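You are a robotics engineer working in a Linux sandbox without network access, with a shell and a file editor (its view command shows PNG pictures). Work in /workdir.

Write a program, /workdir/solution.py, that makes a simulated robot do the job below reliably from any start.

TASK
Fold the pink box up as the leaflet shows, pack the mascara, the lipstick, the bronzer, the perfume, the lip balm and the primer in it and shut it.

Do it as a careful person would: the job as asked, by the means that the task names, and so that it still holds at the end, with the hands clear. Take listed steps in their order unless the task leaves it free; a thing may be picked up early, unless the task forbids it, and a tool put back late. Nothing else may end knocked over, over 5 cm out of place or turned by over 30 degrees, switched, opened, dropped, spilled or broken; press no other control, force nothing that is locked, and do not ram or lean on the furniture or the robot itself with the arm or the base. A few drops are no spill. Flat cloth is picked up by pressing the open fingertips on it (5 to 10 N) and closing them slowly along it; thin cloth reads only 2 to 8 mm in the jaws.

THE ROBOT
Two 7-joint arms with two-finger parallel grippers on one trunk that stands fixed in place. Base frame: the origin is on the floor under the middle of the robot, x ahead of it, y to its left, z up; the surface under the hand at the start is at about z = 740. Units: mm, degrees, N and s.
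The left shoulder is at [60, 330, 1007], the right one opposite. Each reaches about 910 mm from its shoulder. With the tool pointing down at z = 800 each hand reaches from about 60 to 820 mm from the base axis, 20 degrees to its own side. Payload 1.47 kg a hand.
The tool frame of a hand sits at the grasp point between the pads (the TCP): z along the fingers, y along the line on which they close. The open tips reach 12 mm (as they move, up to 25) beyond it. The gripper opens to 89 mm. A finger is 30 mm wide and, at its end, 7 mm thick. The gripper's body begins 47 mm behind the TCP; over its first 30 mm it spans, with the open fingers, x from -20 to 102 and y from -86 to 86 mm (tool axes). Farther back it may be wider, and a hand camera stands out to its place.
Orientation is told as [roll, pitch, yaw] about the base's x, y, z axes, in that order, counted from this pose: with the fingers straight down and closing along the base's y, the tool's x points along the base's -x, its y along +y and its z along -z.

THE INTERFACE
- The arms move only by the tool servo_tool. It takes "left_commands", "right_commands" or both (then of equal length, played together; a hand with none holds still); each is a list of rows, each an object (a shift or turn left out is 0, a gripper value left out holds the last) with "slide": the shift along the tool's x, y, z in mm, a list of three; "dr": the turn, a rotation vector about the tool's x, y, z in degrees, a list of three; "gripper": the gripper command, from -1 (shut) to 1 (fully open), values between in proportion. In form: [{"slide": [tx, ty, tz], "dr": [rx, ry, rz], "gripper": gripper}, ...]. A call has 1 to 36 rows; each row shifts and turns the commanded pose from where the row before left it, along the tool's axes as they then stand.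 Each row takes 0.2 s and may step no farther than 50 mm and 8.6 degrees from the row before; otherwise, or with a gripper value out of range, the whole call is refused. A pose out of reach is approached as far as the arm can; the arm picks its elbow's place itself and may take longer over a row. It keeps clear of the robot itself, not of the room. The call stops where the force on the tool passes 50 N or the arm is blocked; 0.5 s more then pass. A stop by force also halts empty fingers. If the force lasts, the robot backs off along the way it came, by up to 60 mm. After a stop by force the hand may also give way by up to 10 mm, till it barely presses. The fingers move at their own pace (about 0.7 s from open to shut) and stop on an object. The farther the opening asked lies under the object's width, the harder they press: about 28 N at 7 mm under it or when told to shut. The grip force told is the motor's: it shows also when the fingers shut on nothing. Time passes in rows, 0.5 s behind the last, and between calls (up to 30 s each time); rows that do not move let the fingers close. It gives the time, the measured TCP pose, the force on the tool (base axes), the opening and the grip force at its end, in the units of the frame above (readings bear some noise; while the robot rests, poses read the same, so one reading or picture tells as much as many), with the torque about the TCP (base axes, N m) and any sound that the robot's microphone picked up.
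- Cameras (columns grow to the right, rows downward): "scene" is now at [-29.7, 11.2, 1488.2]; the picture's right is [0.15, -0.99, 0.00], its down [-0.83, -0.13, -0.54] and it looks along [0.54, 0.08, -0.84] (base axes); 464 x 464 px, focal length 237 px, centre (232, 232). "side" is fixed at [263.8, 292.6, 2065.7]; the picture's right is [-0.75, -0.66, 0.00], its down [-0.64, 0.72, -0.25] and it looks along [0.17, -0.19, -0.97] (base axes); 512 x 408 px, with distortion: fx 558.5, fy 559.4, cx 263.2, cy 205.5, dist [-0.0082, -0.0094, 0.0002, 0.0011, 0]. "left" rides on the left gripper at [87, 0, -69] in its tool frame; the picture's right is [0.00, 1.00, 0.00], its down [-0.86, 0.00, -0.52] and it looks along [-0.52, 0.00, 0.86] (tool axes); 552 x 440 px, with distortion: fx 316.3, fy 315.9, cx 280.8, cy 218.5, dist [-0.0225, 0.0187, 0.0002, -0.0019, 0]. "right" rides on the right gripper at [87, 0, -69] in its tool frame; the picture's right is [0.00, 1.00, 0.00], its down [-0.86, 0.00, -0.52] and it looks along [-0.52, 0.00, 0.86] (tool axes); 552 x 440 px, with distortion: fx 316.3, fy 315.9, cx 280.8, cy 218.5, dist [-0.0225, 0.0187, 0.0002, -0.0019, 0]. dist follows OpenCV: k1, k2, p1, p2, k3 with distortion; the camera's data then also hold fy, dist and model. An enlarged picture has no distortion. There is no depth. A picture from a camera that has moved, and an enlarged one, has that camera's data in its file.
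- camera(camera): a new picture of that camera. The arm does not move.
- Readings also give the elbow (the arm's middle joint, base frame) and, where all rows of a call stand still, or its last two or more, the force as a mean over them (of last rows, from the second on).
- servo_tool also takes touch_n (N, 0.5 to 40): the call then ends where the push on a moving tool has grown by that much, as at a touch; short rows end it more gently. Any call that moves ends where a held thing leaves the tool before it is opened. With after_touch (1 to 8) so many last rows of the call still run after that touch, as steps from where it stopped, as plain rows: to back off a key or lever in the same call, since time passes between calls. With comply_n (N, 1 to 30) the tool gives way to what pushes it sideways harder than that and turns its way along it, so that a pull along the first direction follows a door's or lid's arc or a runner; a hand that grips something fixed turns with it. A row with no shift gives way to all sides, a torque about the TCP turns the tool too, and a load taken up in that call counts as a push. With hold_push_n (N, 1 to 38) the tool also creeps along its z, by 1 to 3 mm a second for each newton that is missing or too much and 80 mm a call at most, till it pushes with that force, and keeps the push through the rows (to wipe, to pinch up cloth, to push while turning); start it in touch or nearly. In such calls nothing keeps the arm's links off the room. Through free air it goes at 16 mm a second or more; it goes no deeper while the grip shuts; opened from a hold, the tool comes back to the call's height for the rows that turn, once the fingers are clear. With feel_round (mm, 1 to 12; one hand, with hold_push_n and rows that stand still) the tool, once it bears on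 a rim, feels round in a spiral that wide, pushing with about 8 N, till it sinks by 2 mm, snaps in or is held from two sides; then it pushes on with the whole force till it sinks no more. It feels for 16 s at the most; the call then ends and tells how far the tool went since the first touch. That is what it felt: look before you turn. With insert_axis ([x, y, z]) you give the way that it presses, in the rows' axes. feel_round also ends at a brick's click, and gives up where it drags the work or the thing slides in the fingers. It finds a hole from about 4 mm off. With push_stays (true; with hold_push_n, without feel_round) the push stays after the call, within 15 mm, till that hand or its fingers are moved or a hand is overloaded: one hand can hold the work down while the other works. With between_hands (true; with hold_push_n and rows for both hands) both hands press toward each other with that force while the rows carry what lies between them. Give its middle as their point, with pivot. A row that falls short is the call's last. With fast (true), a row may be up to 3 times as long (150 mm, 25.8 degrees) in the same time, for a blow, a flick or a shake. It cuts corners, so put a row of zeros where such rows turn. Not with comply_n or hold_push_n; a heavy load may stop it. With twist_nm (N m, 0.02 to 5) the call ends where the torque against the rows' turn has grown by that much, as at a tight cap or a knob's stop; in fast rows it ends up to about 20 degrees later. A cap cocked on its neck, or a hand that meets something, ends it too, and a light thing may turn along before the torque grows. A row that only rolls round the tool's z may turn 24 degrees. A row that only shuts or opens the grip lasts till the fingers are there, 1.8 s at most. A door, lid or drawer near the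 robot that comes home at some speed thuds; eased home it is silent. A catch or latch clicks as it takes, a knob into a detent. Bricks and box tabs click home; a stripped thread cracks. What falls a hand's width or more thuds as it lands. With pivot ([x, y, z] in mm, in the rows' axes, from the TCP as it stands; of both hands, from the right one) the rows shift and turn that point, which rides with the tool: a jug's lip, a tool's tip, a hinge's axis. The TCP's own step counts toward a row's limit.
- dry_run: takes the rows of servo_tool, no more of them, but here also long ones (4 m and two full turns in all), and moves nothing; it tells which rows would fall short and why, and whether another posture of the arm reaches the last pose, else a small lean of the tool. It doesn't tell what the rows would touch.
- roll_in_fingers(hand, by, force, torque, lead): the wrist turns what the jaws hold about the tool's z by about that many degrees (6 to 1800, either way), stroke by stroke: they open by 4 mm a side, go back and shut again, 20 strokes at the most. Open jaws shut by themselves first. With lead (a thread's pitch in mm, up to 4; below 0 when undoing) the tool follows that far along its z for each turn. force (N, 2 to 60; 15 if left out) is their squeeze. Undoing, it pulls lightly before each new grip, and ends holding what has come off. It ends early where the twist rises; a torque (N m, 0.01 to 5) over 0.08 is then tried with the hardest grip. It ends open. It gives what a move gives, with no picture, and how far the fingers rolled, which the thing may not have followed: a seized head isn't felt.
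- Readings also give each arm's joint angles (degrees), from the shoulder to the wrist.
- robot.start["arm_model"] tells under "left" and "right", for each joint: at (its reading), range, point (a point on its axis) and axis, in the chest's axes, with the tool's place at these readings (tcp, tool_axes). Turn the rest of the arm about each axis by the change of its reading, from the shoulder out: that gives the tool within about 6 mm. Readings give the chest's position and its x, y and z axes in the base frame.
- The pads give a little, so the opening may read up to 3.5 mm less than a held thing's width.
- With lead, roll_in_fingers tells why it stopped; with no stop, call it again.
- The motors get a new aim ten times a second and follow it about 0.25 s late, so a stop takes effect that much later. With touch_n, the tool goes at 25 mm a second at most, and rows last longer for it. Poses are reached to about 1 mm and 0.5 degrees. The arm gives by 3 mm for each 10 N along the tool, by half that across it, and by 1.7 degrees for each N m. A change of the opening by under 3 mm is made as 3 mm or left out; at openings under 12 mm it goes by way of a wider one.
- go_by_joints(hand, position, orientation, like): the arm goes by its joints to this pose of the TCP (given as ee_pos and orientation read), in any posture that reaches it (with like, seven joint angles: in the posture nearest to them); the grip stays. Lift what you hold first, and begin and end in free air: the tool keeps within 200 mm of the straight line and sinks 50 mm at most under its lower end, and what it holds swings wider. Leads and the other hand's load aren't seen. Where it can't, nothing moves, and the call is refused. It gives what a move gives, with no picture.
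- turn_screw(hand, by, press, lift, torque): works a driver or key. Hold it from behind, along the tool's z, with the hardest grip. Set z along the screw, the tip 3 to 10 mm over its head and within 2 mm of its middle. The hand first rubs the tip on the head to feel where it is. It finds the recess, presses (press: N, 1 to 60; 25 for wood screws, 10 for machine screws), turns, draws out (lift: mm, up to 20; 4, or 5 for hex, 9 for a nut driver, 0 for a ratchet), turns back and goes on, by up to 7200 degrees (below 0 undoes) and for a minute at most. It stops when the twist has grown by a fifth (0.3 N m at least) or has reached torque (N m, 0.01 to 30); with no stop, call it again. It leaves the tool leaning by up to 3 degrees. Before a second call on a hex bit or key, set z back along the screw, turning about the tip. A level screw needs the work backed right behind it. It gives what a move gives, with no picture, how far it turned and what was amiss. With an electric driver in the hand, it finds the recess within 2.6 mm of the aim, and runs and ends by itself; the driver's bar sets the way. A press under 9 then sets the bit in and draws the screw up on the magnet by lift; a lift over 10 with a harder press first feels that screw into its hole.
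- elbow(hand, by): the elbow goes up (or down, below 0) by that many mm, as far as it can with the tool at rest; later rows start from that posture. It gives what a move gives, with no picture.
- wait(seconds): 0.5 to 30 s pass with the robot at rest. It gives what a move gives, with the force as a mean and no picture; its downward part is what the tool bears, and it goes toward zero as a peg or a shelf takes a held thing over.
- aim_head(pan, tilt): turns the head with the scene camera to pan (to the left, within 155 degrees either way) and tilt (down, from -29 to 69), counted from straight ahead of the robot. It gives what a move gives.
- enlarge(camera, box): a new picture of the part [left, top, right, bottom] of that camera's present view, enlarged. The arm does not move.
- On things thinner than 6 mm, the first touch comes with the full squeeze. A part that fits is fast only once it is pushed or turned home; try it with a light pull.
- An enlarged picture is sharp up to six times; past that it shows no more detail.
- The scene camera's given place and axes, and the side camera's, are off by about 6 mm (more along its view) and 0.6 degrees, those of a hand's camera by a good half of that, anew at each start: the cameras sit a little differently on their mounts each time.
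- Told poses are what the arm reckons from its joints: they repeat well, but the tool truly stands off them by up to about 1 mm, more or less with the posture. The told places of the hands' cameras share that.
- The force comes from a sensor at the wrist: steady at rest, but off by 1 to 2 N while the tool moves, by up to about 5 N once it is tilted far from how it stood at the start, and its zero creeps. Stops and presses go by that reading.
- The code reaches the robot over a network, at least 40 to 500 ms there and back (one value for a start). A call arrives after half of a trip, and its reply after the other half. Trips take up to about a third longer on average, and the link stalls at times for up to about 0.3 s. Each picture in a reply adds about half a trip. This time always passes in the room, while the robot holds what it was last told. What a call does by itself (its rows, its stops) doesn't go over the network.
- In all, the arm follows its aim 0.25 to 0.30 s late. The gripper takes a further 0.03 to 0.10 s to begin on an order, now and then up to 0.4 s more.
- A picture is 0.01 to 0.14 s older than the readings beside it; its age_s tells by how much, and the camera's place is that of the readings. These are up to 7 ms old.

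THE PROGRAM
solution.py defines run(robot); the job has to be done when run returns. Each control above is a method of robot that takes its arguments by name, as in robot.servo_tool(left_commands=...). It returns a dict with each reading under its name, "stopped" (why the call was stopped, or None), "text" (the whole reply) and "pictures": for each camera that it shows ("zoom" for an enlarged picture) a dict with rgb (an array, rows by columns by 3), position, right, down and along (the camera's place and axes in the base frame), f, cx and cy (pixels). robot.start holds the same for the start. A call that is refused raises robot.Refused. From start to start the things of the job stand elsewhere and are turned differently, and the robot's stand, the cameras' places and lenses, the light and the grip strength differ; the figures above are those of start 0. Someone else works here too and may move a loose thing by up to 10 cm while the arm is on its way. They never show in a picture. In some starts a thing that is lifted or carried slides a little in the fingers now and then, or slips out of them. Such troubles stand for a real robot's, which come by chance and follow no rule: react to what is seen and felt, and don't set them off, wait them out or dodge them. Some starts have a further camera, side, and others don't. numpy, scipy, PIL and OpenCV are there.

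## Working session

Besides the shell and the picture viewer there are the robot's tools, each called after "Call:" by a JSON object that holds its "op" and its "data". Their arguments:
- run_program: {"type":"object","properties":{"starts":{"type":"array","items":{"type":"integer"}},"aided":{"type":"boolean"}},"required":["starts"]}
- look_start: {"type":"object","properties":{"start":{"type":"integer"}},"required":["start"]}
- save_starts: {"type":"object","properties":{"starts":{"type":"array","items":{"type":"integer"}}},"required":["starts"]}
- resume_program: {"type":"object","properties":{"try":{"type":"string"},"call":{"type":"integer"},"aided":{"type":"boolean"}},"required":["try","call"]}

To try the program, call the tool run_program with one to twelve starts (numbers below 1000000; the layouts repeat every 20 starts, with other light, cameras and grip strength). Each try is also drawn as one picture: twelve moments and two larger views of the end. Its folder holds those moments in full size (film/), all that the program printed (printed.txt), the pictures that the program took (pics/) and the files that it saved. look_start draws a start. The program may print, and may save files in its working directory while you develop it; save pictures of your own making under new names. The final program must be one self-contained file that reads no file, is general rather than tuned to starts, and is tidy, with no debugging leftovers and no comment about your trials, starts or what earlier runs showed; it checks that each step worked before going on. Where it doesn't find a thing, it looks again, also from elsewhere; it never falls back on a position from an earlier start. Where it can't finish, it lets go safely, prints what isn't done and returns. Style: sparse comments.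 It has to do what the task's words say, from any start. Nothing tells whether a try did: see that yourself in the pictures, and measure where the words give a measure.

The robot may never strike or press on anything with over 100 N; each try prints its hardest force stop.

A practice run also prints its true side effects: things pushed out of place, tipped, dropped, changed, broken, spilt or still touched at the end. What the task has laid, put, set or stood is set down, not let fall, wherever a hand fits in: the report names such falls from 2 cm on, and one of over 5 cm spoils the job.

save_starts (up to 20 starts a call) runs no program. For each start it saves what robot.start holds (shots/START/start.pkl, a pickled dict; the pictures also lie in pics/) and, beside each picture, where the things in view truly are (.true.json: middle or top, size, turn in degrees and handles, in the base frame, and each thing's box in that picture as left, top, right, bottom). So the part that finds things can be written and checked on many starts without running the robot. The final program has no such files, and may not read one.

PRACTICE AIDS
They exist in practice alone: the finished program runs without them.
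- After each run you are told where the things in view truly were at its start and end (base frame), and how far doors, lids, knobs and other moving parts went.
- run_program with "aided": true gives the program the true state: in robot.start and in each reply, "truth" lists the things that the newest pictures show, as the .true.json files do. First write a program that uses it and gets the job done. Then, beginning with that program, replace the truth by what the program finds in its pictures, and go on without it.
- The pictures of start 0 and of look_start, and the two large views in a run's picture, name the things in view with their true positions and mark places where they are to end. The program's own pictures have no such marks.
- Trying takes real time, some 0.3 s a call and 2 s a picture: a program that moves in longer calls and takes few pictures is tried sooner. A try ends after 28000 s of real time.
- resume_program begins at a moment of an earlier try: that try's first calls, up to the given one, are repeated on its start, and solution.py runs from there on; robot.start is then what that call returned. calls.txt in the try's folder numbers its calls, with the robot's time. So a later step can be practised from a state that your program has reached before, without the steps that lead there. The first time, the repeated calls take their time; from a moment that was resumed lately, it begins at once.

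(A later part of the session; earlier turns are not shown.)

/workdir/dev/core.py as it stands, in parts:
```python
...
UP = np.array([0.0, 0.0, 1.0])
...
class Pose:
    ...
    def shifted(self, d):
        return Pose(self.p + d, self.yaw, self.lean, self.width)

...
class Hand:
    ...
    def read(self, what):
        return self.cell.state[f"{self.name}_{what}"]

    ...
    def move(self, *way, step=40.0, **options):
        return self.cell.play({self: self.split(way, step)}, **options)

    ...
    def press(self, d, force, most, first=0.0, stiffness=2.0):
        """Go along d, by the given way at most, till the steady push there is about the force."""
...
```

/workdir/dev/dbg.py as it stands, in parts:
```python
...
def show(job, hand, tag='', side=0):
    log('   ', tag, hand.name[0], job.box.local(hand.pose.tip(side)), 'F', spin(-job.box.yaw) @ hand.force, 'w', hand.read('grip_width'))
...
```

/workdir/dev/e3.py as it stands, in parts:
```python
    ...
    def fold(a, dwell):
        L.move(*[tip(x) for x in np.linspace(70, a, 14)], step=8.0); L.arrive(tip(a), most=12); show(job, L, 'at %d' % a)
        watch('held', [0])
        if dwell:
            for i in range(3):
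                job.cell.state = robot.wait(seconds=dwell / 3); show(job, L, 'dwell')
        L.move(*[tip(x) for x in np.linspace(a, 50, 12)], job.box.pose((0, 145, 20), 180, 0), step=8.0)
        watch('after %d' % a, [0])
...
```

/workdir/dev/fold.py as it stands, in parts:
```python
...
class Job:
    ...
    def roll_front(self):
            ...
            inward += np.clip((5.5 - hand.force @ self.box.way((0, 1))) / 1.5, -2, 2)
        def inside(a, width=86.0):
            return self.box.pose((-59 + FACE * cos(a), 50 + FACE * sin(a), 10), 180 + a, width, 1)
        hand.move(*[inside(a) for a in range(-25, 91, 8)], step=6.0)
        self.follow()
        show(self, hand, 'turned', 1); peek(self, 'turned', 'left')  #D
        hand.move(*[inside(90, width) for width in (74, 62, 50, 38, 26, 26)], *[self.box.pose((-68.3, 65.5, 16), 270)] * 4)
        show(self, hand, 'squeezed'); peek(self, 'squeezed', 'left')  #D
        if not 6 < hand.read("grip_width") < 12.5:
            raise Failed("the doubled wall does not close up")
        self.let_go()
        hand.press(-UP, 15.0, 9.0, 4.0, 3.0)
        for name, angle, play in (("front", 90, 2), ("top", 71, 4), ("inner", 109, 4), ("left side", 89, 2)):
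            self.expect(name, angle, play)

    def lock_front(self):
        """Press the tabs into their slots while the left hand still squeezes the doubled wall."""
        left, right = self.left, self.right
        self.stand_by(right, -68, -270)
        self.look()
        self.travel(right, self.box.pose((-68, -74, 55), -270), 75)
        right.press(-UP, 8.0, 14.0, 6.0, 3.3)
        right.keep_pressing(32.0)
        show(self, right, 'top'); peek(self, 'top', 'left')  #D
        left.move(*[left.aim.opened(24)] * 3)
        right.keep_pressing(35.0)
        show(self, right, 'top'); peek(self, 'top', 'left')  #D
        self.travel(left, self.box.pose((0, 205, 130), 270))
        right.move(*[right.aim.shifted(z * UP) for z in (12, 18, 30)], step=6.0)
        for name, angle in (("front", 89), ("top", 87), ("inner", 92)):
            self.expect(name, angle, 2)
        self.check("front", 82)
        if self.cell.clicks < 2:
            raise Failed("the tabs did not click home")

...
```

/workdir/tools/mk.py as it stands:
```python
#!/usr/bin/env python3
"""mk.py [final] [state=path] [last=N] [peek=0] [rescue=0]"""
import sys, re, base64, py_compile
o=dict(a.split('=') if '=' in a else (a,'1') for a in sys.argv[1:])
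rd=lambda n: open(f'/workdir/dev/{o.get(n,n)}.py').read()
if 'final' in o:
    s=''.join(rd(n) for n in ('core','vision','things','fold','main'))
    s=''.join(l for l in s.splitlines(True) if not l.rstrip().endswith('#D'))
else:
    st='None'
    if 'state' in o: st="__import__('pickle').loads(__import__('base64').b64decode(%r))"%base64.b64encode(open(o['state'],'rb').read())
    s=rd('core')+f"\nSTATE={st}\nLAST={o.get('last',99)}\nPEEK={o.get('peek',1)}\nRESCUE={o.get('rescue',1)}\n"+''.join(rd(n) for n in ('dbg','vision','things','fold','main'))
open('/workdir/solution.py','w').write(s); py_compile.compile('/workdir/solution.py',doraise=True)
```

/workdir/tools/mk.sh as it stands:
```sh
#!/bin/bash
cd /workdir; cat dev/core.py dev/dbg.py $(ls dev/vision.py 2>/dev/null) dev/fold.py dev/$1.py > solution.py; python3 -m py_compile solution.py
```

View /workdir/pics/m.png

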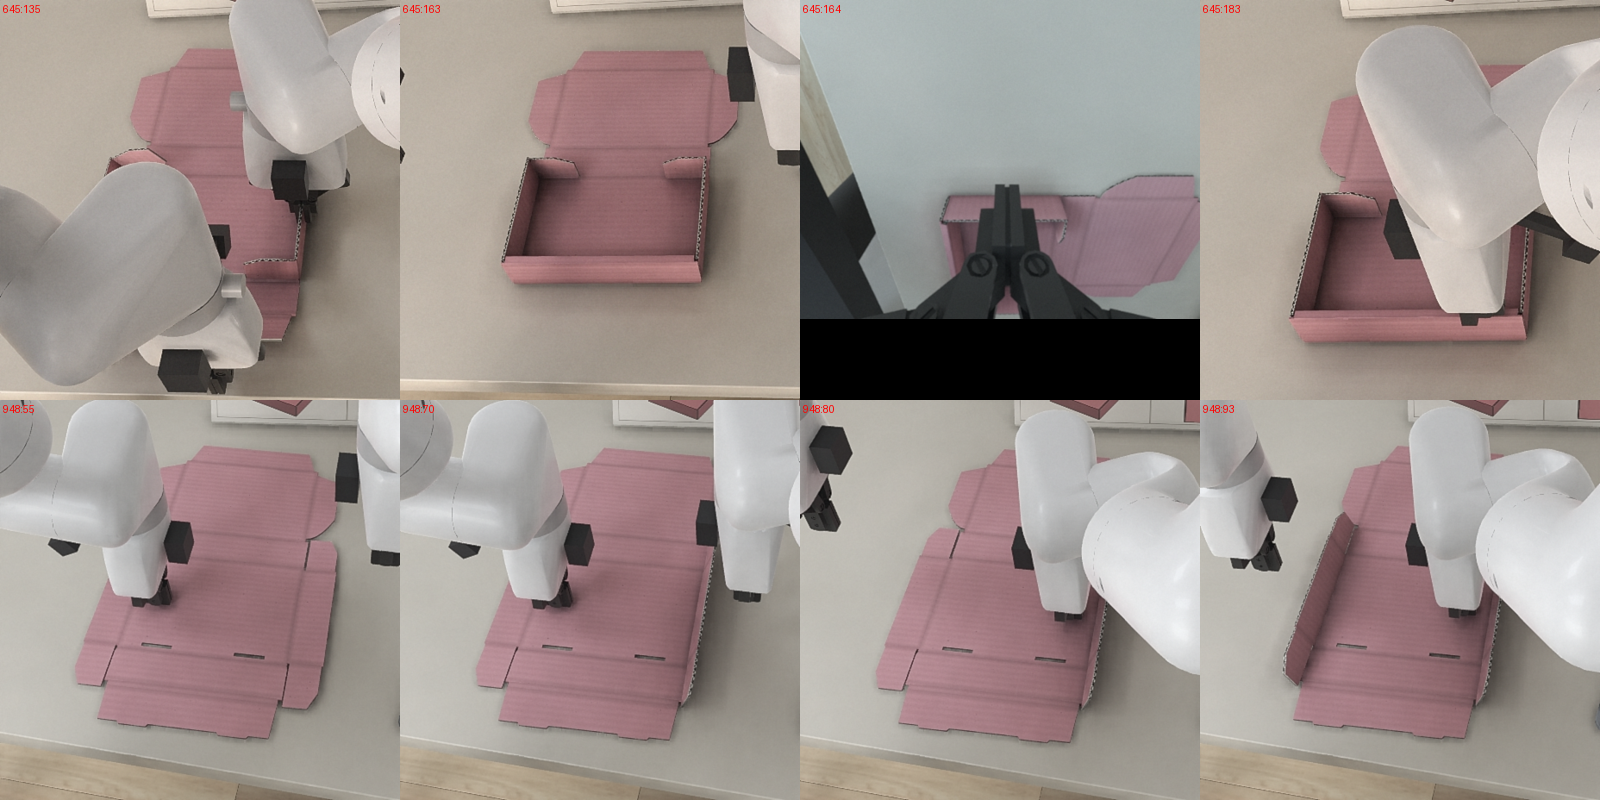

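```bash
cd /workdir && cat > solution.py <<'E'
def run(robot):
    r = robot.start
    print({k: r[k] for k in r if k.startswith(("left_", "right_")) and "joint" not in k and "elbow" not in k}, r["stopped"])
    T = [t for c in ("scene", "left", "right") for t in robot.camera(camera=c).get("truth", [])]
    print({t["name"][9:]: t["now"] for t in T if "now" in t})
E
```

```text
(no output)
```

Call:
{"op": "resume_program", "data": {"try": "076_start645", "call": 150, "aided": true}}

```text
start 645: the program ran to its end; ended at 333 s after 3 calls; force stops 0; side effects: sample box front is still touched; sample box inner is still touched; sample box right side is still touched; picture: runs/079_start645/film.png
truly, at the start (base frame, mm): pink box middle [494.0, 175.0, 741.0], turned -73.0 degrees; mascara middle [503.0, -167.0, 757.0], turned 124.0 degrees; pink box inside top [496.0, 175.0, 743.0], turned -73.0 degrees; lipstick middle [447.0, -220.0, 758.0], turned 124.0 degrees; bronzer middle [592.0, -138.0, 757.0], turned 124.0 degrees; perfume middle [394.0, -142.0, 761.0], turned 124.0 degrees; lip balm middle [468.0, -77.0, 758.0], turned 124.0 degrees; primer middle [539.0, -57.0, 760.0], turned 124.0 degrees; pink box front wall middle [405.0, 147.0, 741.0], turned to -0.0 degrees (shut 90.0, open 0.0); pink box wall top middle [381.0, 139.0, 741.0], turned to -0.0 degrees (shut 90.0, open 0.0); pink box right front ear middle [440.0, 29.0, 741.0], turned to -0.0 degrees (shut 90.0, open 0.0); pink box inner wall middle [358.0, 132.0, 741.0], turned to 0.0 degrees (shut 90.0, open 0.0); pink box right side middle [531.0, 57.0, 741.0], turned to 0.0 degrees (shut 90.0, open 0.0); small work board middle [496.0, -136.0, 744.0], turned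 124.0 degrees; pink box back wall middle [583.0, 203.0, 741.0], turned to -0.0 degrees (shut 90.0, open 0.0); pink box right back ear middle [619.0, 85.0, 741.0], turned to 0.0 degrees (shut 90.0, open 0.0)
truly, at the end (base frame, mm): pink box middle [457.0, 224.0, 743.0], turned -87.0 degrees; mascara middle [503.0, -167.0, 757.0], turned 124.0 degrees; pink box inside top [459.0, 224.0, 745.0], turned -87.0 degrees; lipstick middle [447.0, -220.0, 758.0], turned 124.0 degrees; bronzer middle [592.0, -138.0, 757.0], turned 124.0 degrees; perfume middle [394.0, -142.0, 761.0], turned 124.0 degrees; lip balm middle [468.0, -77.0, 758.0], turned 124.0 degrees; primer middle [539.0, -57.0, 760.0], turned 124.0 degrees; pink box left front ear middle [385.0, 295.0, 767.0], turned to 89.6 degrees (shut 90.0, open 0.0); pink box right side middle [462.0, 122.0, 763.0], turned to 90.1 degrees (shut 90.0, open 0.0); pink box right back ear middle [529.0, 150.0, 763.0], turned to 91.1 degrees (shut 90.0, open 0.0); pink box wall top middle [389.0, 220.0, 788.0], turned to 71.3 degrees (shut 90.0, open 0.0); pink box inner wall middle [392.0, 220.0, 767.0], turned to 108.9 degrees (shut 90.0, open 0.0); pink box front wall middle [385.0, 220.0, 765.0], turned to 89.9 degrees (shut 90.0, open 0.0); pink box left side middle [452.0, 326.0, 767.0], turned to 88.2 degrees (shut 90.0, open 0.0); pink box right front ear middle [393.0, 146.0, 763.0], turned to 89.6 degrees (shut 90.0, open 0.0)
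truly, parts that move: pink box front wall turns from 90 (shut) to 0 (open) degrees: -0 at the start, -0 to 90.7 on the way, 89.9 at the end; pink box wall top turns from 90 (shut) to 0 (open) degrees: -0 at the start, -0 to 98.4 on the way, 71.3 at the end; pink box right front ear turns from 90 (shut) to 0 (open) degrees: -0 at the start, -11.1 to 172 on the way, 89.6 at the end; pink box inner wall turns from 90 (shut) to 0 (open) degrees: 0 at the start, -1.5 to 109.2 on the way, 108.9 at the end; pink box right side turns from 90 (shut) to 0 (open) degrees: 0 at the start, 0 to 140.3 on the way, 90.1 at the end; pink box back wall turns from 90 (shut) to 0 (open) degrees: -0 at the start, -0 to -0 on the way, 0 at the end; pink box right back ear turns from 90 (shut) to 0 (open) degrees: 0 at the start, -11.1 to 172 on the way, 91.1 at the end; pink box lid turns from 90 (shut) to 0 (open) degrees: 0 at the start, 0 to 0 on the way, -0 at the end
{'left_ee_pos': [385.2, 287.0, 778.6], 'left_orientation': [0.5, -0.4, -87.4], 'left_wrist_force': [-1.7, 3.1, 2.9], 'left_mean force': [-0.87, 2.72, 2.66], 'left_moment': [-0.29, -0.3, 0.37], 'left_grip_width': 13.2, 'left_gripper_force': 27.6, 'right_ee_pos': [475.5, 122.9, 775.5], 'right_orientation': [-0.7, 0.5, -177.2], 'right_wrist_force': [-2.1, 0.5, 30.6], 'right_mean force': [-1.78, 0.85, 29.66], 'right_still pressing with': 30, 'right_moment': [-0.09, 0.14, 0.51], 'right_grip_width': 3.3, 'right_gripper_force': 25.1} None
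{'left front ear': 89.6, 'right side': 90.0, 'right back ear': 91.1, 'wall top': 71.3, 'inner wall': 108.9, 'front wall': 89.9, 'left side': 88.2, 'right front ear': 89.6}
```

```bash
cd /workdir && python3 - <<'E'
p='dev/fold.py'; s=open(p).read()
a='''if not 6 < hand.read("grip_width") < 12.5:'''
assert a in s; s=s.replace(a,'''if not 6 < hand.read("grip_width") < 15:''')
a='''        right.move(*[right.aim.shifted(z * UP) for z in (12, 18, 30)], step=6.0)
'''
b='''        right.press(-UP, 43.0, 11.0)
        show(self, right, 'firm')  #D
        right.move(*[right.aim.shifted(z * UP) for z in (18, 30, 48)], step=6.0)
        show(self, right, 'off')  #D
'''
assert a in s; s=s.replace(a,b)
open(p,'w').write(s)
E
python3 tools/mk.py peek=0 rescue=0
```

```text
(no output)
```

Call:
{"op": "run_program", "data": {"starts": [443,948,2010,2111,2213,2314,2415,2516], "aided": true}}

```text
start 443: the program ran to its end; ended at 845 s after 442 calls; force stops 0; side effects: none; picture: runs/080_start443/film.png
truly, at the start (base frame, mm): pink box middle [484.0, 175.0, 741.0], turned -80.0 degrees; mascara middle [471.0, -51.0, 757.0], turned -84.0 degrees; pink box inside top [485.0, 175.0, 743.0], turned -80.0 degrees; lipstick middle [546.0, -32.0, 758.0], turned -84.0 degrees; bronzer middle [379.0, -34.0, 757.0], turned -84.0 degrees; perfume middle [555.0, -125.0, 761.0], turned -84.0 degrees; lip balm middle [458.0, -147.0, 758.0], turned -84.0 degrees; primer middle [386.0, -130.0, 760.0], turned -84.0 degrees; pink box back wall middle [576.0, 190.0, 741.0], turned to -0.0 degrees (shut 90.0, open 0.0); pink box left side middle [463.0, 296.0, 741.0], turned to 0.0 degrees (shut 90.0, open 0.0); pink box front wall middle [392.0, 159.0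, 741.0], turned to -0.0 degrees (shut 90.0, open 0.0); pink box left back ear middle [555.0, 311.0, 741.0], turned to 0.0 degrees (shut 90.0, open 0.0); pink box wall top middle [367.0, 155.0, 741.0], turned to -0.0 degrees (shut 90.0, open 0.0); pink box right side middle [504.0, 53.0, 741.0], turned to 0.0 degrees (shut 90.0, open 0.0); pink box left front ear middle [369.0, 280.0, 741.0], turned to -0.0 degrees (shut 90.0, open 0.0); pink box inner wall middle [343.0, 151.0, 741.0], turned to 0.0 degrees (shut 90.0, open 0.0)
truly, at the end (base frame, mm): pink box middle [397.0, 217.0, 741.0], turned -89.0 degrees; mascara middle [434.0, 257.0, 752.0], turned -89.0 degrees; pink box inside top [399.0, 217.0, 743.0], turned -89.0 degrees; lipstick middle [436.0, 168.0, 753.0], turned -90.0 degrees; bronzer middle [378.0, 281.0, 752.0], turned -44.0 degrees; perfume middle [380.0, 232.0, 756.0], turned 1.0 degrees; lip balm middle [379.0, 190.0, 753.0], turned -33.0 degrees; primer middle [378.0, 151.0, 755.0], turned -44.0 degrees; pink box right lid wing middle [402.0, 120.0, 769.0], turned to 90.5 degrees (shut 90.0, open 0.0); pink box right side middle [398.0, 115.0, 763.0], turned to 90.3 degrees (shut 90.0, open 0.0); pink box left lid wing middle [400.0, 314.0, 769.0], turned to 89.8 degrees (shut 90.0, open 0.0); pink box left side middle [396.0, 319.0, 763.0], turned to 89.0 degrees (shut 90.0, open 0.0); small work board middle [462.0, -82.0, 744.0], turned -84.0 degrees; pink box right back ear middle [466.0, 140.0, 763.0], turned to 89.4 degrees (shut 90.0, open 0.0); pink box right front ear middle [329.0, 142.0, 763.0], turned to 89.5 degrees (shut 90.0, open 0.0); pink box left front ear middle [328.0, 291.0, 763.0], turned to 89.5 degrees (shut 90.0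, open 0.0)
truly, parts that move: pink box back wall turns from 90 (shut) to 0 (open) degrees: -0 at the start, -0.1 to 90.6 on the way, 87 at the end; pink box left side turns from 90 (shut) to 0 (open) degrees: 0 at the start, 0 to 139.5 on the way, 89 at the end; pink box front wall turns from 90 (shut) to 0 (open) degrees: -0 at the start, -0 to 90.6 on the way, 89.3 at the end; pink box left back ear turns from 90 (shut) to 0 (open) degrees: 0 at the start, -9.2 to 172 on the way, 89.3 at the end; pink box wall top turns from 90 (shut) to 0 (open) degrees: -0 at the start, -0 to 89.3 on the way, 89.2 at the end; pink box right side turns from 90 (shut) to 0 (open) degrees: 0 at the start, 0 to 141.6 on the way, 90.3 at the end; pink box left front ear turns from 90 (shut) to 0 (open) degrees: -0 at the start, -9.2 to 172 on the way, 89.5 at the end; pink box inner wall turns from 90 (shut) to 0 (open) degrees: 0 at the start, -1.4 to 111.2 on the way, 89.9 at the end
The box is folded, packed and shut.

start 948: the program ran to its end; ended at 763 s after 462 calls; force stops 0; side effects: none; picture: runs/080_start948/film.png
truly, at the start (base frame, mm): pink box middle [489.0, 184.0, 741.0], turned -75.0 degrees; mascara middle [470.0, -104.0, 757.0], turned -98.0 degrees; pink box inside top [490.0, 185.0, 743.0], turned -75.0 degrees; lipstick middle [547.0, -103.0, 758.0], turned -98.0 degrees; bronzer middle [385.0, -65.0, 757.0], turned -98.0 degrees; perfume middle [533.0, -196.0, 761.0], turned -98.0 degrees; lip balm middle [435.0, -194.0, 758.0], turned -98.0 degrees; primer middle [369.0, -160.0, 760.0], turned -98.0 degrees; pink box front wall middle [399.0, 160.0, 741.0], turned to -0.0 degrees (shut 90.0, open 0.0); pink box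 wall top middle [375.0, 154.0, 741.0], turned to -0.0 degrees (shut 90.0, open 0.0); small work board middle [454.0, -132.0, 744.0], turned -98.0 degrees; pink box inner wall middle [351.0, 148.0, 741.0], turned to 0.0 degrees (shut 90.0, open 0.0); pink box right front ear middle [428.0, 41.0, 741.0], turned to -0.0 degrees (shut 90.0, open 0.0); pink box right side middle [521.0, 65.0, 741.0], turned to 0.0 degrees (shut 90.0, open 0.0); pink box left front ear middle [365.0, 279.0, 741.0], turned to -0.0 degrees (shut 90.0, open 0.0); pink box back wall middle [579.0, 209.0, 741.0], turned to -0.0 degrees (shut 90.0, open 0.0)
truly, at the end (base frame, mm): pink box middle [395.0, 222.0, 741.0], turned -90.0 degrees; mascara middle [431.0, 263.0, 752.0], turned -90.0 degrees; pink box inside top [397.0, 222.0, 743.0], turned -90.0 degrees; lipstick middle [430.0, 173.0, 753.0], turned -89.0 degrees; bronzer middle [375.0, 288.0, 752.0], turned -59.0 degrees; perfume middle [376.0, 237.0, 756.0], turned 1.0 degrees; primer middle [376.0, 156.0, 755.0], turned -58.0 degrees; pink box right lid wing middle [400.0, 124.0, 768.0], turned to 88.4 degrees (shut 90.0, open 0.0); pink box left lid wing middle [399.0, 319.0, 768.0], turned to 89.1 degrees (shut 90.0, open 0.0); pink box right side middle [396.0, 121.0, 763.0], turned to 90.4 degrees (shut 90.0, open 0.0); pink box left side middle [395.0, 324.0, 763.0], turned to 89.1 degrees (shut 90.0, open 0.0); pink box left back ear middle [463.0, 300.0, 763.0], turned to 89.3 degrees (shut 90.0, open 0.0); pink box right back ear middle [464.0, 145.0, 763.0], turned to 89.4 degrees (shut 90.0, open 0.0); pink box right front ear middle [327.0, 147.0, 763.0], turned to 89.5 degrees (shut 90.0, open 0.0); pink box left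 front ear middle [327.0, 296.0, 763.0], turned to 89.5 degrees (shut 90.0, open 0.0); small work board middle [454.0, -132.0, 744.0], turned -98.0 degrees
truly, parts that move: pink box front wall turns from 90 (shut) to 0 (open) degrees: -0 at the start, -0 to 90.6 on the way, 89.3 at the end; pink box wall top turns from 90 (shut) to 0 (open) degrees: -0 at the start, -0 to 86.4 on the way, 86.3 at the end; pink box inner wall turns from 90 (shut) to 0 (open) degrees: 0 at the start, -1.5 to 110.4 on the way, 92.7 at the end; pink box right front ear turns from 90 (shut) to 0 (open) degrees: -0 at the start, -12.7 to 172 on the way, 89.5 at the end; pink box right side turns from 90 (shut) to 0 (open) degrees: 0 at the start, 0 to 141.1 on the way, 90.4 at the end; pink box left front ear turns from 90 (shut) to 0 (open) degrees: -0 at the start, -9.8 to 172 on the way, 89.5 at the end; pink box back wall turns from 90 (shut) to 0 (open) degrees: -0 at the start, -0.1 to 90.6 on the way, 87 at the end; pink box lid turns from 90 (shut) to 0 (open) degrees: 0 at the start, 0 to 93.3 on the way, 93.3 at the end
The box is folded, packed and shut.

start 2010: the program ran to its end; ended at 748 s after 450 calls; force stops 0; side effects: none; picture: runs/080_start2010/film.png
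truly, at the start (base frame, mm): pink box middle [473.0, 173.0, 741.0], turned -100.0 degrees; mascara middle [419.0, -107.0, 757.0], turned -2.0 degrees; pink box inside top [475.0, 173.0, 743.0], turned -100.0 degrees; lipstick middle [409.0, -30.0, 758.0], turned -2.0 degrees; bronzer middle [390.0, -196.0, 757.0], turned -2.0 degrees; perfume middle [503.0, -33.0, 761.0], turned -2.0 degrees; lip balm middle [512.0, -132.0, 758.0], turned -2.0 degrees; primer middle [486.0, -201.0, 760.0], turned -2.0 degrees; pink box left back ear middle [585.0, 278.0, 741.0], turned to 0.0 degrees (shut 90.0, open 0.0); pink box back wall middle [565.0, 157.0, 741.0], turned to -0.0 degrees (shut 90.0, open 0.0); pink box left lid wing middle [674.0, 253.0, 741.0], turned to 0.0 degrees (shut 90.0, open 0.0); pink box lid middle [652.0, 142.0, 741.0], turned to 0.0 degrees (shut 90.0, open 0.0); pink box left side middle [494.0, 294.0, 741.0], turned to 0.0 degrees (shut 90.0, open 0.0); pink box lid flap middle [735.0, 128.0, 741.0], turned to 0.0 degrees (shut 90.0, open 0.0); pink box right back ear middle [544.0, 36.0, 741.0], turned to 0.0 degrees (shut 90.0, open 0.0); pink box right lid wing middle [636.0, 30.0, 741.0], turned to 0.0 degrees (shut 90.0, open 0.0)
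truly, at the end (base frame, mm): pink box middle [395.0, 217.0, 741.0], turned -90.0 degrees; mascara middle [433.0, 257.0, 752.0], turned 90.0 degrees; pink box inside top [397.0, 217.0, 743.0], turned -90.0 degrees; lipstick middle [432.0, 167.0, 753.0], turned 90.0 degrees; bronzer middle [377.0, 281.0, 752.0], turned 38.0 degrees; perfume middle [378.0, 233.0, 756.0], turned 1.0 degrees; lip balm middle [377.0, 190.0, 753.0], turned 39.0 degrees; primer middle [377.0, 151.0, 755.0], turned 38.0 degrees; pink box right lid wing middle [400.0, 120.0, 769.0], turned to 89.5 degrees (shut 90.0, open 0.0); pink box left lid wing middle [399.0, 314.0, 769.0], turned to 88.0 degrees (shut 90.0, open 0.0); pink box right side middle [396.0, 115.0, 763.0], turned to 90.2 degrees (shut 90.0, open 0.0); pink box left side middle [395.0, 319.0, 763.0], turned to 89.1 degrees (shut 90.0, open 0.0); pink box left back ear middle [463.0, 295.0, 763.0], turned to 89.3 degrees (shut 90.0, open 0.0); pink box right back ear middle [464.0, 140.0, 763.0], turned to 89.3 degrees (shut 90.0, open 0.0); pink box right front ear middle [327.0, 142.0, 763.0], turned to 89.5 degrees (shut 90.0, open 0.0); pink box left front ear middle [326.0, 291.0, 763.0], turned to 89.5 degrees (shut 90.0, open 0.0)
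truly, parts that move: pink box left back ear turns from 90 (shut) to 0 (open) degrees: 0 at the start, -10.2 to 172 on the way, 89.3 at the end; pink box back wall turns from 90 (shut) to 0 (open) degrees: -0 at the start, -0.1 to 90.6 on the way, 87 at the end; pink box left lid wing turns from 90 (shut) to 0 (open) degrees: 0 at the start, 0 to 171.1 on the way, 88 at the end; pink box lid turns from 90 (shut) to 0 (open) degrees: 0 at the start, 0 to 92.6 on the way, 92.6 at the end; pink box left side turns from 90 (shut) to 0 (open) degrees: 0 at the start, 0 to 139.9 on the way, 89.1 at the end; pink box lid flap turns from 90 (shut) to 0 (open) degrees: 0 at the start, 0 to 103.3 on the way, 86.7 at the end; pink box right back ear turns from 90 (shut) to 0 (open) degrees: 0 at the start, -12.7 to 172 on the way, 89.3 at the end; pink box right lid wing turns from 90 (shut) to 0 (open) degrees: 0 at the start, 0 to 172 on the way, 89.5 at the end
The box is folded, packed and shut.

start 2111: the program ran to its end; ended at 760 s after 432 calls; force stops 0; side effects: none; picture: runs/080_start2111/film.png
truly, at the start (base frame, mm): pink box middle [528.0, 175.0, 741.0], turned -104.0 degrees; mascara middle [557.0, -89.0, 757.0], turned -109.0 degrees; pink box inside top [529.0, 174.0, 743.0], turned -104.0 degrees; lipstick middle [633.0, -103.0, 758.0], turned -109.0 degrees; bronzer middle [481.0, -35.0, 757.0], turned -109.0 degrees; perfume middle [602.0, -192.0, 761.0], turned -109.0 degrees; lip balm middle [506.0, -171.0, 758.0], turned -109.0 degrees; primer middle [447.0, -125.0, 760.0], turned -109.0 degrees; pink box front wall middle [437.0, 197.0, 741.0], turned to -0.0 degrees (shut 90.0, open 0.0); pink box wall top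 middle [413.0, 202.0, 741.0], turned to -0.0 degrees (shut 90.0, open 0.0); pink box right front ear middle [406.0, 77.0, 741.0], turned to -0.0 degrees (shut 90.0, open 0.0); pink box inner wall middle [389.0, 208.0, 741.0], turned to 0.0 degrees (shut 90.0, open 0.0); pink box right side middle [499.0, 55.0, 741.0], turned to 0.0 degrees (shut 90.0, open 0.0); small work board middle [536.0, -114.0, 744.0], turned -109.0 degrees; pink box left front ear middle [464.0, 317.0, 741.0], turned to -0.0 degrees (shut 90.0, open 0.0); pink box back wall middle [619.0, 153.0, 741.0], turned to -0.0 degrees (shut 90.0, open 0.0)
truly, at the end (base frame, mm): pink box middle [420.0, 226.0, 741.0], turned -91.0 degrees; mascara middle [458.0, 266.0, 752.0], turned -91.0 degrees; pink box inside top [422.0, 226.0, 743.0], turned -91.0 degrees; lipstick middle [458.0, 177.0, 753.0], turned -91.0 degrees; bronzer middle [403.0, 285.0, 752.0], turned -70.0 degrees; perfume middle [405.0, 241.0, 756.0], turned -1.0 degrees; lip balm middle [404.0, 200.0, 753.0], turned -70.0 degrees; primer middle [404.0, 160.0, 755.0], turned -70.0 degrees; pink box left lid wing middle [426.0, 323.0, 769.0], turned to 89.7 degrees (shut 90.0, open 0.0); pink box right lid wing middle [424.0, 129.0, 769.0], turned to 89.8 degrees (shut 90.0, open 0.0); pink box left side middle [421.0, 328.0, 763.0], turned to 89.1 degrees (shut 90.0, open 0.0); pink box right side middle [419.0, 125.0, 763.0], turned to 89.8 degrees (shut 90.0, open 0.0); pink box left back ear middle [490.0, 303.0, 763.0], turned to 89.3 degrees (shut 90.0, open 0.0); pink box right back ear middle [488.0, 148.0, 763.0], turned to 89.3 degrees (shut 90.0, open 0.0); pink box left front ear middle [353.0, 302.0, 763.0], turned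 to 89.5 degrees (shut 90.0, open 0.0); pink box right front ear middle [351.0, 152.0, 763.0], turned to 89.5 degrees (shut 90.0, open 0.0)
truly, parts that move: pink box front wall turns from 90 (shut) to 0 (open) degrees: -0 at the start, -0 to 90.6 on the way, 89.3 at the end; pink box wall top turns from 90 (shut) to 0 (open) degrees: -0 at the start, -3.6 to 89.6 on the way, 89.6 at the end; pink box right front ear turns from 90 (shut) to 0 (open) degrees: -0 at the start, -11.2 to 172 on the way, 89.5 at the end; pink box inner wall turns from 90 (shut) to 0 (open) degrees: 0 at the start, -4.7 to 110.8 on the way, 89.5 at the end; pink box right side turns from 90 (shut) to 0 (open) degrees: 0 at the start, 0 to 140.5 on the way, 89.8 at the end; pink box left front ear turns from 90 (shut) to 0 (open) degrees: -0 at the start, -11 to 172 on the way, 89.5 at the end; pink box back wall turns from 90 (shut) to 0 (open) degrees: -0 at the start, -0.1 to 90.6 on the way, 87 at the end; pink box left back ear turns from 90 (shut) to 0 (open) degrees: 0 at the start, -11 to 172 on the way, 89.3 at the end
The box is folded, packed and shut.

start 2213: the program ran to its end; ended at 819 s after 452 calls; force stops 0; side effects: none; picture: runs/080_start2213/film.png
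truly, at the start (base frame, mm): pink box middle [443.0, 120.0, 741.0], turned -92.0 degrees; mascara middle [431.0, -206.0, 757.0], turned 152.0 degrees; pink box inside top [444.0, 120.0, 743.0], turned -92.0 degrees; lipstick middle [406.0, -279.0, 758.0], turned 152.0 degrees; bronzer middle [497.0, -139.0, 757.0], turned 152.0 degrees; perfume middle [323.0, -234.0, 761.0], turned 152.0 degrees; lip balm middle [359.0, -142.0, 758.0], turned 152.0 degrees; primer middle [413.0, -92.0, 760.0], turned 152.0 degrees; small work board middle [411.0, -181.0, 744.0], turned 152.0 degrees; pink box back wall middle [536.0, 116.0, 741.0], turned to -0.0 degrees (shut 90.0, open 0.0); pink box front wall middle [349.0, 124.0, 741.0], turned to -0.0 degrees (shut 90.0, open 0.0); pink box right side middle [437.0, -3.0, 741.0], turned to 0.0 degrees (shut 90.0, open 0.0); pink box wall top middle [325.0, 125.0, 741.0], turned to -0.0 degrees (shut 90.0, open 0.0); pink box right back ear middle [530.0, -6.0, 741.0], turned to 0.0 degrees (shut 90.0, open 0.0); pink box left side middle [448.0, 243.0, 741.0], turned to 0.0 degrees (shut 90.0, open 0.0); pink box right front ear middle [342.0, 1.0, 741.0], turned to -0.0 degrees (shut 90.0, open 0.0)
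truly, at the end (base frame, mm): pink box middle [393.0, 219.0, 741.0], turned -90.0 degrees; mascara middle [430.0, 258.0, 752.0], turned -91.0 degrees; pink box inside top [394.0, 219.0, 743.0], turned -90.0 degrees; lipstick middle [429.0, 167.0, 753.0], turned -91.0 degrees; bronzer middle [372.0, 284.0, 752.0], turned -169.0 degrees; perfume middle [372.0, 239.0, 756.0], turned -180.0 degrees; lip balm middle [374.0, 194.0, 753.0], turned -168.0 degrees; primer middle [375.0, 154.0, 755.0], turned -168.0 degrees; pink box right lid wing middle [397.0, 121.0, 769.0], turned to 89.8 degrees (shut 90.0, open 0.0); pink box right side middle [392.0, 117.0, 763.0], turned to 90.3 degrees (shut 90.0, open 0.0); pink box left lid wing middle [397.0, 316.0, 769.0], turned to 89.2 degrees (shut 90.0, open 0.0); pink box left side middle [393.0, 320.0, 763.0], turned to 89.4 degrees (shut 90.0, open 0.0); pink box right back ear middle [461.0, 141.0, 763.0], turned to 89.3 degrees (shut 90.0, open 0.0); pink box right front ear middle [324.0, 145.0, 763.0], turned to 89.5 degrees (shut 90.0, open 0.0); pink box left front ear middle [325.0, 293.0, 763.0], turned to 89.5 degrees (shut 90.0, open 0.0); pink box lid middle [400.0, 219.0, 785.0], turned to 92.4 degrees (shut 90.0, open 0.0)
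truly, parts that move: pink box back wall turns from 90 (shut) to 0 (open) degrees: -0 at the start, -0.1 to 90.6 on the way, 87 at the end; pink box front wall turns from 90 (shut) to 0 (open) degrees: -0 at the start, -0 to 90.7 on the way, 89.3 at the end; pink box right side turns from 90 (shut) to 0 (open) degrees: 0 at the start, 0 to 141.2 on the way, 90.3 at the end; pink box wall top turns from 90 (shut) to 0 (open) degrees: -0 at the start, -0 to 98.5 on the way, 92.1 at the end; pink box right back ear turns from 90 (shut) to 0 (open) degrees: 0 at the start, -12.8 to 172 on the way, 89.3 at the end; pink box left side turns from 90 (shut) to 0 (open) degrees: 0 at the start, 0 to 141.6 on the way, 89.4 at the end; pink box right front ear turns from 90 (shut) to 0 (open) degrees: -0 at the start, -12.8 to 172 on the way, 89.5 at the end; pink box lid turns from 90 (shut) to 0 (open) degrees: 0 at the start, 0 to 92.4 on the way, 92.4 at the end
The box is folded, packed and shut.

start 2314: the program ran to its end; ended at 821 s after 435 calls; force stops 0; side effects: none; picture: runs/080_start2314/film.png
truly, at the start (base frame, mm): pink box middle [494.0, 153.0, 741.0], turned -64.0 degrees; mascara middle [546.0, -103.0, 757.0], turned -77.0 degrees; pink box inside top [495.0, 153.0, 743.0], turned -64.0 degrees; lipstick middle [617.0, -74.0, 758.0], turned -77.0 degrees; bronzer middle [452.0, -97.0, 757.0], turned -77.0 degrees; perfume middle [638.0, -166.0, 761.0], turned -77.0 degrees; lip balm middle [545.0, -199.0, 758.0], turned -77.0 degrees; primer middle [472.0, -191.0, 760.0], turned -77.0 degrees; pink box front wall middle [410.0, 112.0, 741.0], turned to -0.0 degrees (shut 90.0, open 0.0); pink box left side middle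 [440.0, 263.0, 741.0], turned to 0.0 degrees (shut 90.0, open 0.0); pink box wall top middle [387.0, 101.0, 741.0], turned to -0.0 degrees (shut 90.0, open 0.0); pink box back wall middle [578.0, 193.0, 741.0], turned to -0.0 degrees (shut 90.0, open 0.0); pink box left front ear middle [354.0, 222.0, 741.0], turned to -0.0 degrees (shut 90.0, open 0.0); pink box inner wall middle [365.0, 90.0, 741.0], turned to 0.0 degrees (shut 90.0, open 0.0); small work board middle [541.0, -135.0, 744.0], turned -77.0 degrees; pink box left back ear middle [523.0, 304.0, 741.0], turned to 0.0 degrees (shut 90.0, open 0.0)
truly, at the end (base frame, mm): pink box middle [395.0, 220.0, 741.0], turned -89.0 degrees; mascara middle [433.0, 259.0, 752.0], turned -90.0 degrees; pink box inside top [397.0, 220.0, 743.0], turned -89.0 degrees; lipstick middle [432.0, 168.0, 753.0], turned -89.0 degrees; bronzer middle [378.0, 283.0, 752.0], turned -37.0 degrees; perfume middle [379.0, 236.0, 756.0], turned 1.0 degrees; lip balm middle [377.0, 193.0, 753.0], turned -27.0 degrees; primer middle [379.0, 153.0, 755.0], turned -37.0 degrees; pink box right lid wing middle [400.0, 123.0, 769.0], turned to 90.0 degrees (shut 90.0, open 0.0); pink box left lid wing middle [398.0, 317.0, 769.0], turned to 89.7 degrees (shut 90.0, open 0.0); pink box right side middle [396.0, 118.0, 763.0], turned to 90.4 degrees (shut 90.0, open 0.0); pink box left side middle [394.0, 322.0, 763.0], turned to 89.4 degrees (shut 90.0, open 0.0); pink box right back ear middle [464.0, 144.0, 763.0], turned to 89.4 degrees (shut 90.0, open 0.0); pink box left back ear middle [463.0, 298.0, 763.0], turned to 89.3 degrees (shut 90.0, open 0.0); pink box right front ear middle [327.0, 145.0, 763.0], turned to 89.5 degrees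 (shut 90.0, open 0.0); pink box left front ear middle [326.0, 294.0, 763.0], turned to 89.5 degrees (shut 90.0, open 0.0)
truly, parts that move: pink box front wall turns from 90 (shut) to 0 (open) degrees: -0 at the start, -0 to 90.7 on the way, 89.3 at the end; pink box left side turns from 90 (shut) to 0 (open) degrees: 0 at the start, 0 to 140.6 on the way, 89.4 at the end; pink box wall top turns from 90 (shut) to 0 (open) degrees: -0 at the start, -3.8 to 92.3 on the way, 92.2 at the end; pink box back wall turns from 90 (shut) to 0 (open) degrees: -0 at the start, -0.1 to 90.6 on the way, 87 at the end; pink box left front ear turns from 90 (shut) to 0 (open) degrees: -0 at the start, -11.5 to 172 on the way, 89.5 at the end; pink box inner wall turns from 90 (shut) to 0 (open) degrees: 0 at the start, -5 to 110.9 on the way, 86.9 at the end; pink box left back ear turns from 90 (shut) to 0 (open) degrees: 0 at the start, -11.5 to 172 on the way, 89.3 at the end; pink box lid turns from 90 (shut) to 0 (open) degrees: 0 at the start, 0 to 92.5 on the way, 92.5 at the end
The box is folded, packed and shut.

start 2415: the program ran to its end; ended at 788 s after 437 calls; force stops 0; side effects: none; picture: runs/080_start2415/film.png
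truly, at the start (base frame, mm): pink box middle [480.0, 175.0, 741.0], turned -87.0 degrees; mascara middle [510.0, -114.0, 757.0], turned -175.0 degrees; pink box inside top [481.0, 175.0, 743.0], turned -87.0 degrees; lipstick middle [529.0, -189.0, 758.0], turned -175.0 degrees; bronzer middle [528.0, -22.0, 757.0], turned -175.0 degrees; perfume middle [435.0, -197.0, 761.0], turned -175.0 degrees; lip balm middle [414.0, -101.0, 758.0], turned -175.0 degrees; primer middle [432.0, -29.0, 760.0], turned -175.0 degrees; pink box front wall middle [386.0, 171.0, 741.0], turned to -0.0 degrees (shut 90.0, open 0.0); pink box wall top middle [362.0, 170.0, 741.0], turned to -0.0 degrees (shut 90.0, open 0.0); pink box inner wall middle [337.0, 168.0, 741.0], turned to -0.0 degrees (shut 90.0, open 0.0); pink box left front ear middle [379.0, 293.0, 741.0], turned to -0.0 degrees (shut 90.0, open 0.0); pink box left side middle [474.0, 298.0, 741.0], turned to 0.0 degrees (shut 90.0, open 0.0); pink box right front ear middle [390.0, 48.0, 741.0], turned to -0.0 degrees (shut 90.0, open 0.0); pink box right side middle [485.0, 52.0, 741.0], turned to 0.0 degrees (shut 90.0, open 0.0); pink box back wall middle [573.0, 179.0, 741.0], turned to -0.0 degrees (shut 90.0, open 0.0)
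truly, at the end (base frame, mm): pink box middle [395.0, 217.0, 741.0], turned -90.0 degrees; mascara middle [433.0, 258.0, 752.0], turned -90.0 degrees; pink box inside top [397.0, 217.0, 743.0], turned -90.0 degrees; lipstick middle [433.0, 169.0, 753.0], turned -90.0 degrees; bronzer middle [376.0, 282.0, 752.0], turned -135.0 degrees; lip balm middle [376.0, 191.0, 753.0], turned -135.0 degrees; primer middle [377.0, 151.0, 755.0], turned -135.0 degrees; pink box right lid wing middle [400.0, 120.0, 769.0], turned to 88.9 degrees (shut 90.0, open 0.0); pink box right side middle [396.0, 116.0, 763.0], turned to 89.9 degrees (shut 90.0, open 0.0); pink box left lid wing middle [399.0, 314.0, 769.0], turned to 89.1 degrees (shut 90.0, open 0.0); pink box left side middle [394.0, 319.0, 763.0], turned to 89.2 degrees (shut 90.0, open 0.0); pink box right back ear middle [464.0, 140.0, 763.0], turned to 89.3 degrees (shut 90.0, open 0.0); pink box left back ear middle [463.0, 295.0, 763.0], turned to 89.3 degrees (shut 90.0, open 0.0); pink box right front ear middle [327.0, 142.0, 763.0], turned to 89.5 degrees (shut 90.0, open 0.0); pink box left front ear middle [326.0, 291.0, 763.0], turned to 89.5 degrees (shut 90.0, open 0.0); small work board middle [479.0, -105.0, 744.0], turned -175.0 degrees
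truly, parts that move: pink box front wall turns from 90 (shut) to 0 (open) degrees: -0 at the start, -0 to 90.7 on the way, 89.3 at the end; pink box wall top turns from 90 (shut) to 0 (open) degrees: -0 at the start, -4.6 to 90.9 on the way, 90.8 at the end; pink box inner wall turns from 90 (shut) to 0 (open) degrees: -0 at the start, -5.8 to 111.1 on the way, 88.3 at the end; pink box left front ear turns from 90 (shut) to 0 (open) degrees: -0 at the start, -12 to 172 on the way, 89.5 at the end; pink box left side turns from 90 (shut) to 0 (open) degrees: 0 at the start, 0 to 140.8 on the way, 89.2 at the end; pink box right front ear turns from 90 (shut) to 0 (open) degrees: -0 at the start, -12.7 to 172 on the way, 89.5 at the end; pink box right side turns from 90 (shut) to 0 (open) degrees: 0 at the start, 0 to 141.1 on the way, 89.9 at the end; pink box back wall turns from 90 (shut) to 0 (open) degrees: -0 at the start, -0.1 to 90.6 on the way, 87 at the end
The box is folded, packed and shut.

start 2516: the program ran to its end; ended at 754 s after 444 calls; force stops 0; side effects: none; picture: runs/080_start2516/film.png
truly, at the start (base frame, mm): pink box middle [431.0, 193.0, 741.0], turned -101.0 degrees; mascara middle [529.0, -129.0, 757.0], turned 172.0 degrees; pink box inside top [432.0, 193.0, 743.0], turned -101.0 degrees; lipstick middle [530.0, -206.0, 758.0], turned 172.0 degrees; bronzer middle [568.0, -44.0, 757.0], turned 172.0 degrees; perfume middle [437.0, -192.0, 761.0], turned 172.0 degrees; lip balm middle [439.0, -94.0, 758.0], turned 172.0 degrees; primer middle [473.0, -28.0, 760.0], turned 172.0 degrees; pink box right side middle [407.0, 72.0, 741.0], turned to 0.0 degrees (shut 90.0, open 0.0); pink box back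 wall middle [522.0, 175.0, 741.0], turned to -0.0 degrees (shut 90.0, open 0.0); pink box right back ear middle [498.0, 55.0, 741.0], turned to 0.0 degrees (shut 90.0, open 0.0); pink box front wall middle [339.0, 211.0, 741.0], turned to -0.0 degrees (shut 90.0, open 0.0); pink box right front ear middle [314.0, 91.0, 741.0], turned to -0.0 degrees (shut 90.0, open 0.0); pink box wall top middle [315.0, 216.0, 741.0], turned to -0.0 degrees (shut 90.0, open 0.0); small work board middle [501.0, -113.0, 744.0], turned 172.0 degrees; pink box inner wall middle [291.0, 221.0, 741.0], turned to -0.0 degrees (shut 90.0, open 0.0)
truly, at the end (base frame, mm): pink box middle [391.0, 217.0, 741.0], turned -91.0 degrees; mascara middle [429.0, 256.0, 752.0], turned -91.0 degrees; pink box inside top [393.0, 217.0, 743.0], turned -91.0 degrees; lipstick middle [429.0, 166.0, 753.0], turned -91.0 degrees; bronzer middle [376.0, 282.0, 752.0], turned -150.0 degrees; perfume middle [376.0, 234.0, 756.0], turned 179.0 degrees; lip balm middle [375.0, 192.0, 753.0], turned -150.0 degrees; primer middle [374.0, 152.0, 755.0], turned -150.0 degrees; pink box left lid wing middle [397.0, 315.0, 769.0], turned to 88.6 degrees (shut 90.0, open 0.0); pink box right lid wing middle [394.0, 120.0, 769.0], turned to 88.4 degrees (shut 90.0, open 0.0); pink box left side middle [393.0, 319.0, 763.0], turned to 89.1 degrees (shut 90.0, open 0.0); pink box right side middle [390.0, 116.0, 763.0], turned to 90.1 degrees (shut 90.0, open 0.0); pink box right back ear middle [459.0, 139.0, 763.0], turned to 89.3 degrees (shut 90.0, open 0.0); pink box left back ear middle [461.0, 294.0, 763.0], turned to 89.3 degrees (shut 90.0, open 0.0); pink box left front ear middle [324.0, 293.0, 763.0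], turned to 89.5 degrees (shut 90.0, open 0.0); small work board middle [501.0, -113.0, 744.0], turned 172.0 degrees
truly, parts that move: pink box right side turns from 90 (shut) to 0 (open) degrees: 0 at the start, 0 to 140.7 on the way, 90.1 at the end; pink box back wall turns from 90 (shut) to 0 (open) degrees: -0 at the start, -0.1 to 90.6 on the way, 87 at the end; pink box right back ear turns from 90 (shut) to 0 (open) degrees: 0 at the start, -11.8 to 172 on the way, 89.3 at the end; pink box front wall turns from 90 (shut) to 0 (open) degrees: -0 at the start, -0 to 90.6 on the way, 89.3 at the end; pink box right front ear turns from 90 (shut) to 0 (open) degrees: -0 at the start, -11.8 to 172 on the way, 89.5 at the end; pink box wall top turns from 90 (shut) to 0 (open) degrees: -0 at the start, -0 to 89.8 on the way, 89.7 at the end; pink box inner wall turns from 90 (shut) to 0 (open) degrees: -0 at the start, -1.4 to 111 on the way, 89.3 at the end; pink box left back ear turns from 90 (shut) to 0 (open) degrees: 0 at the start, -10.5 to 172 on the way, 89.3 at the end
The box is folded, packed and shut.
```

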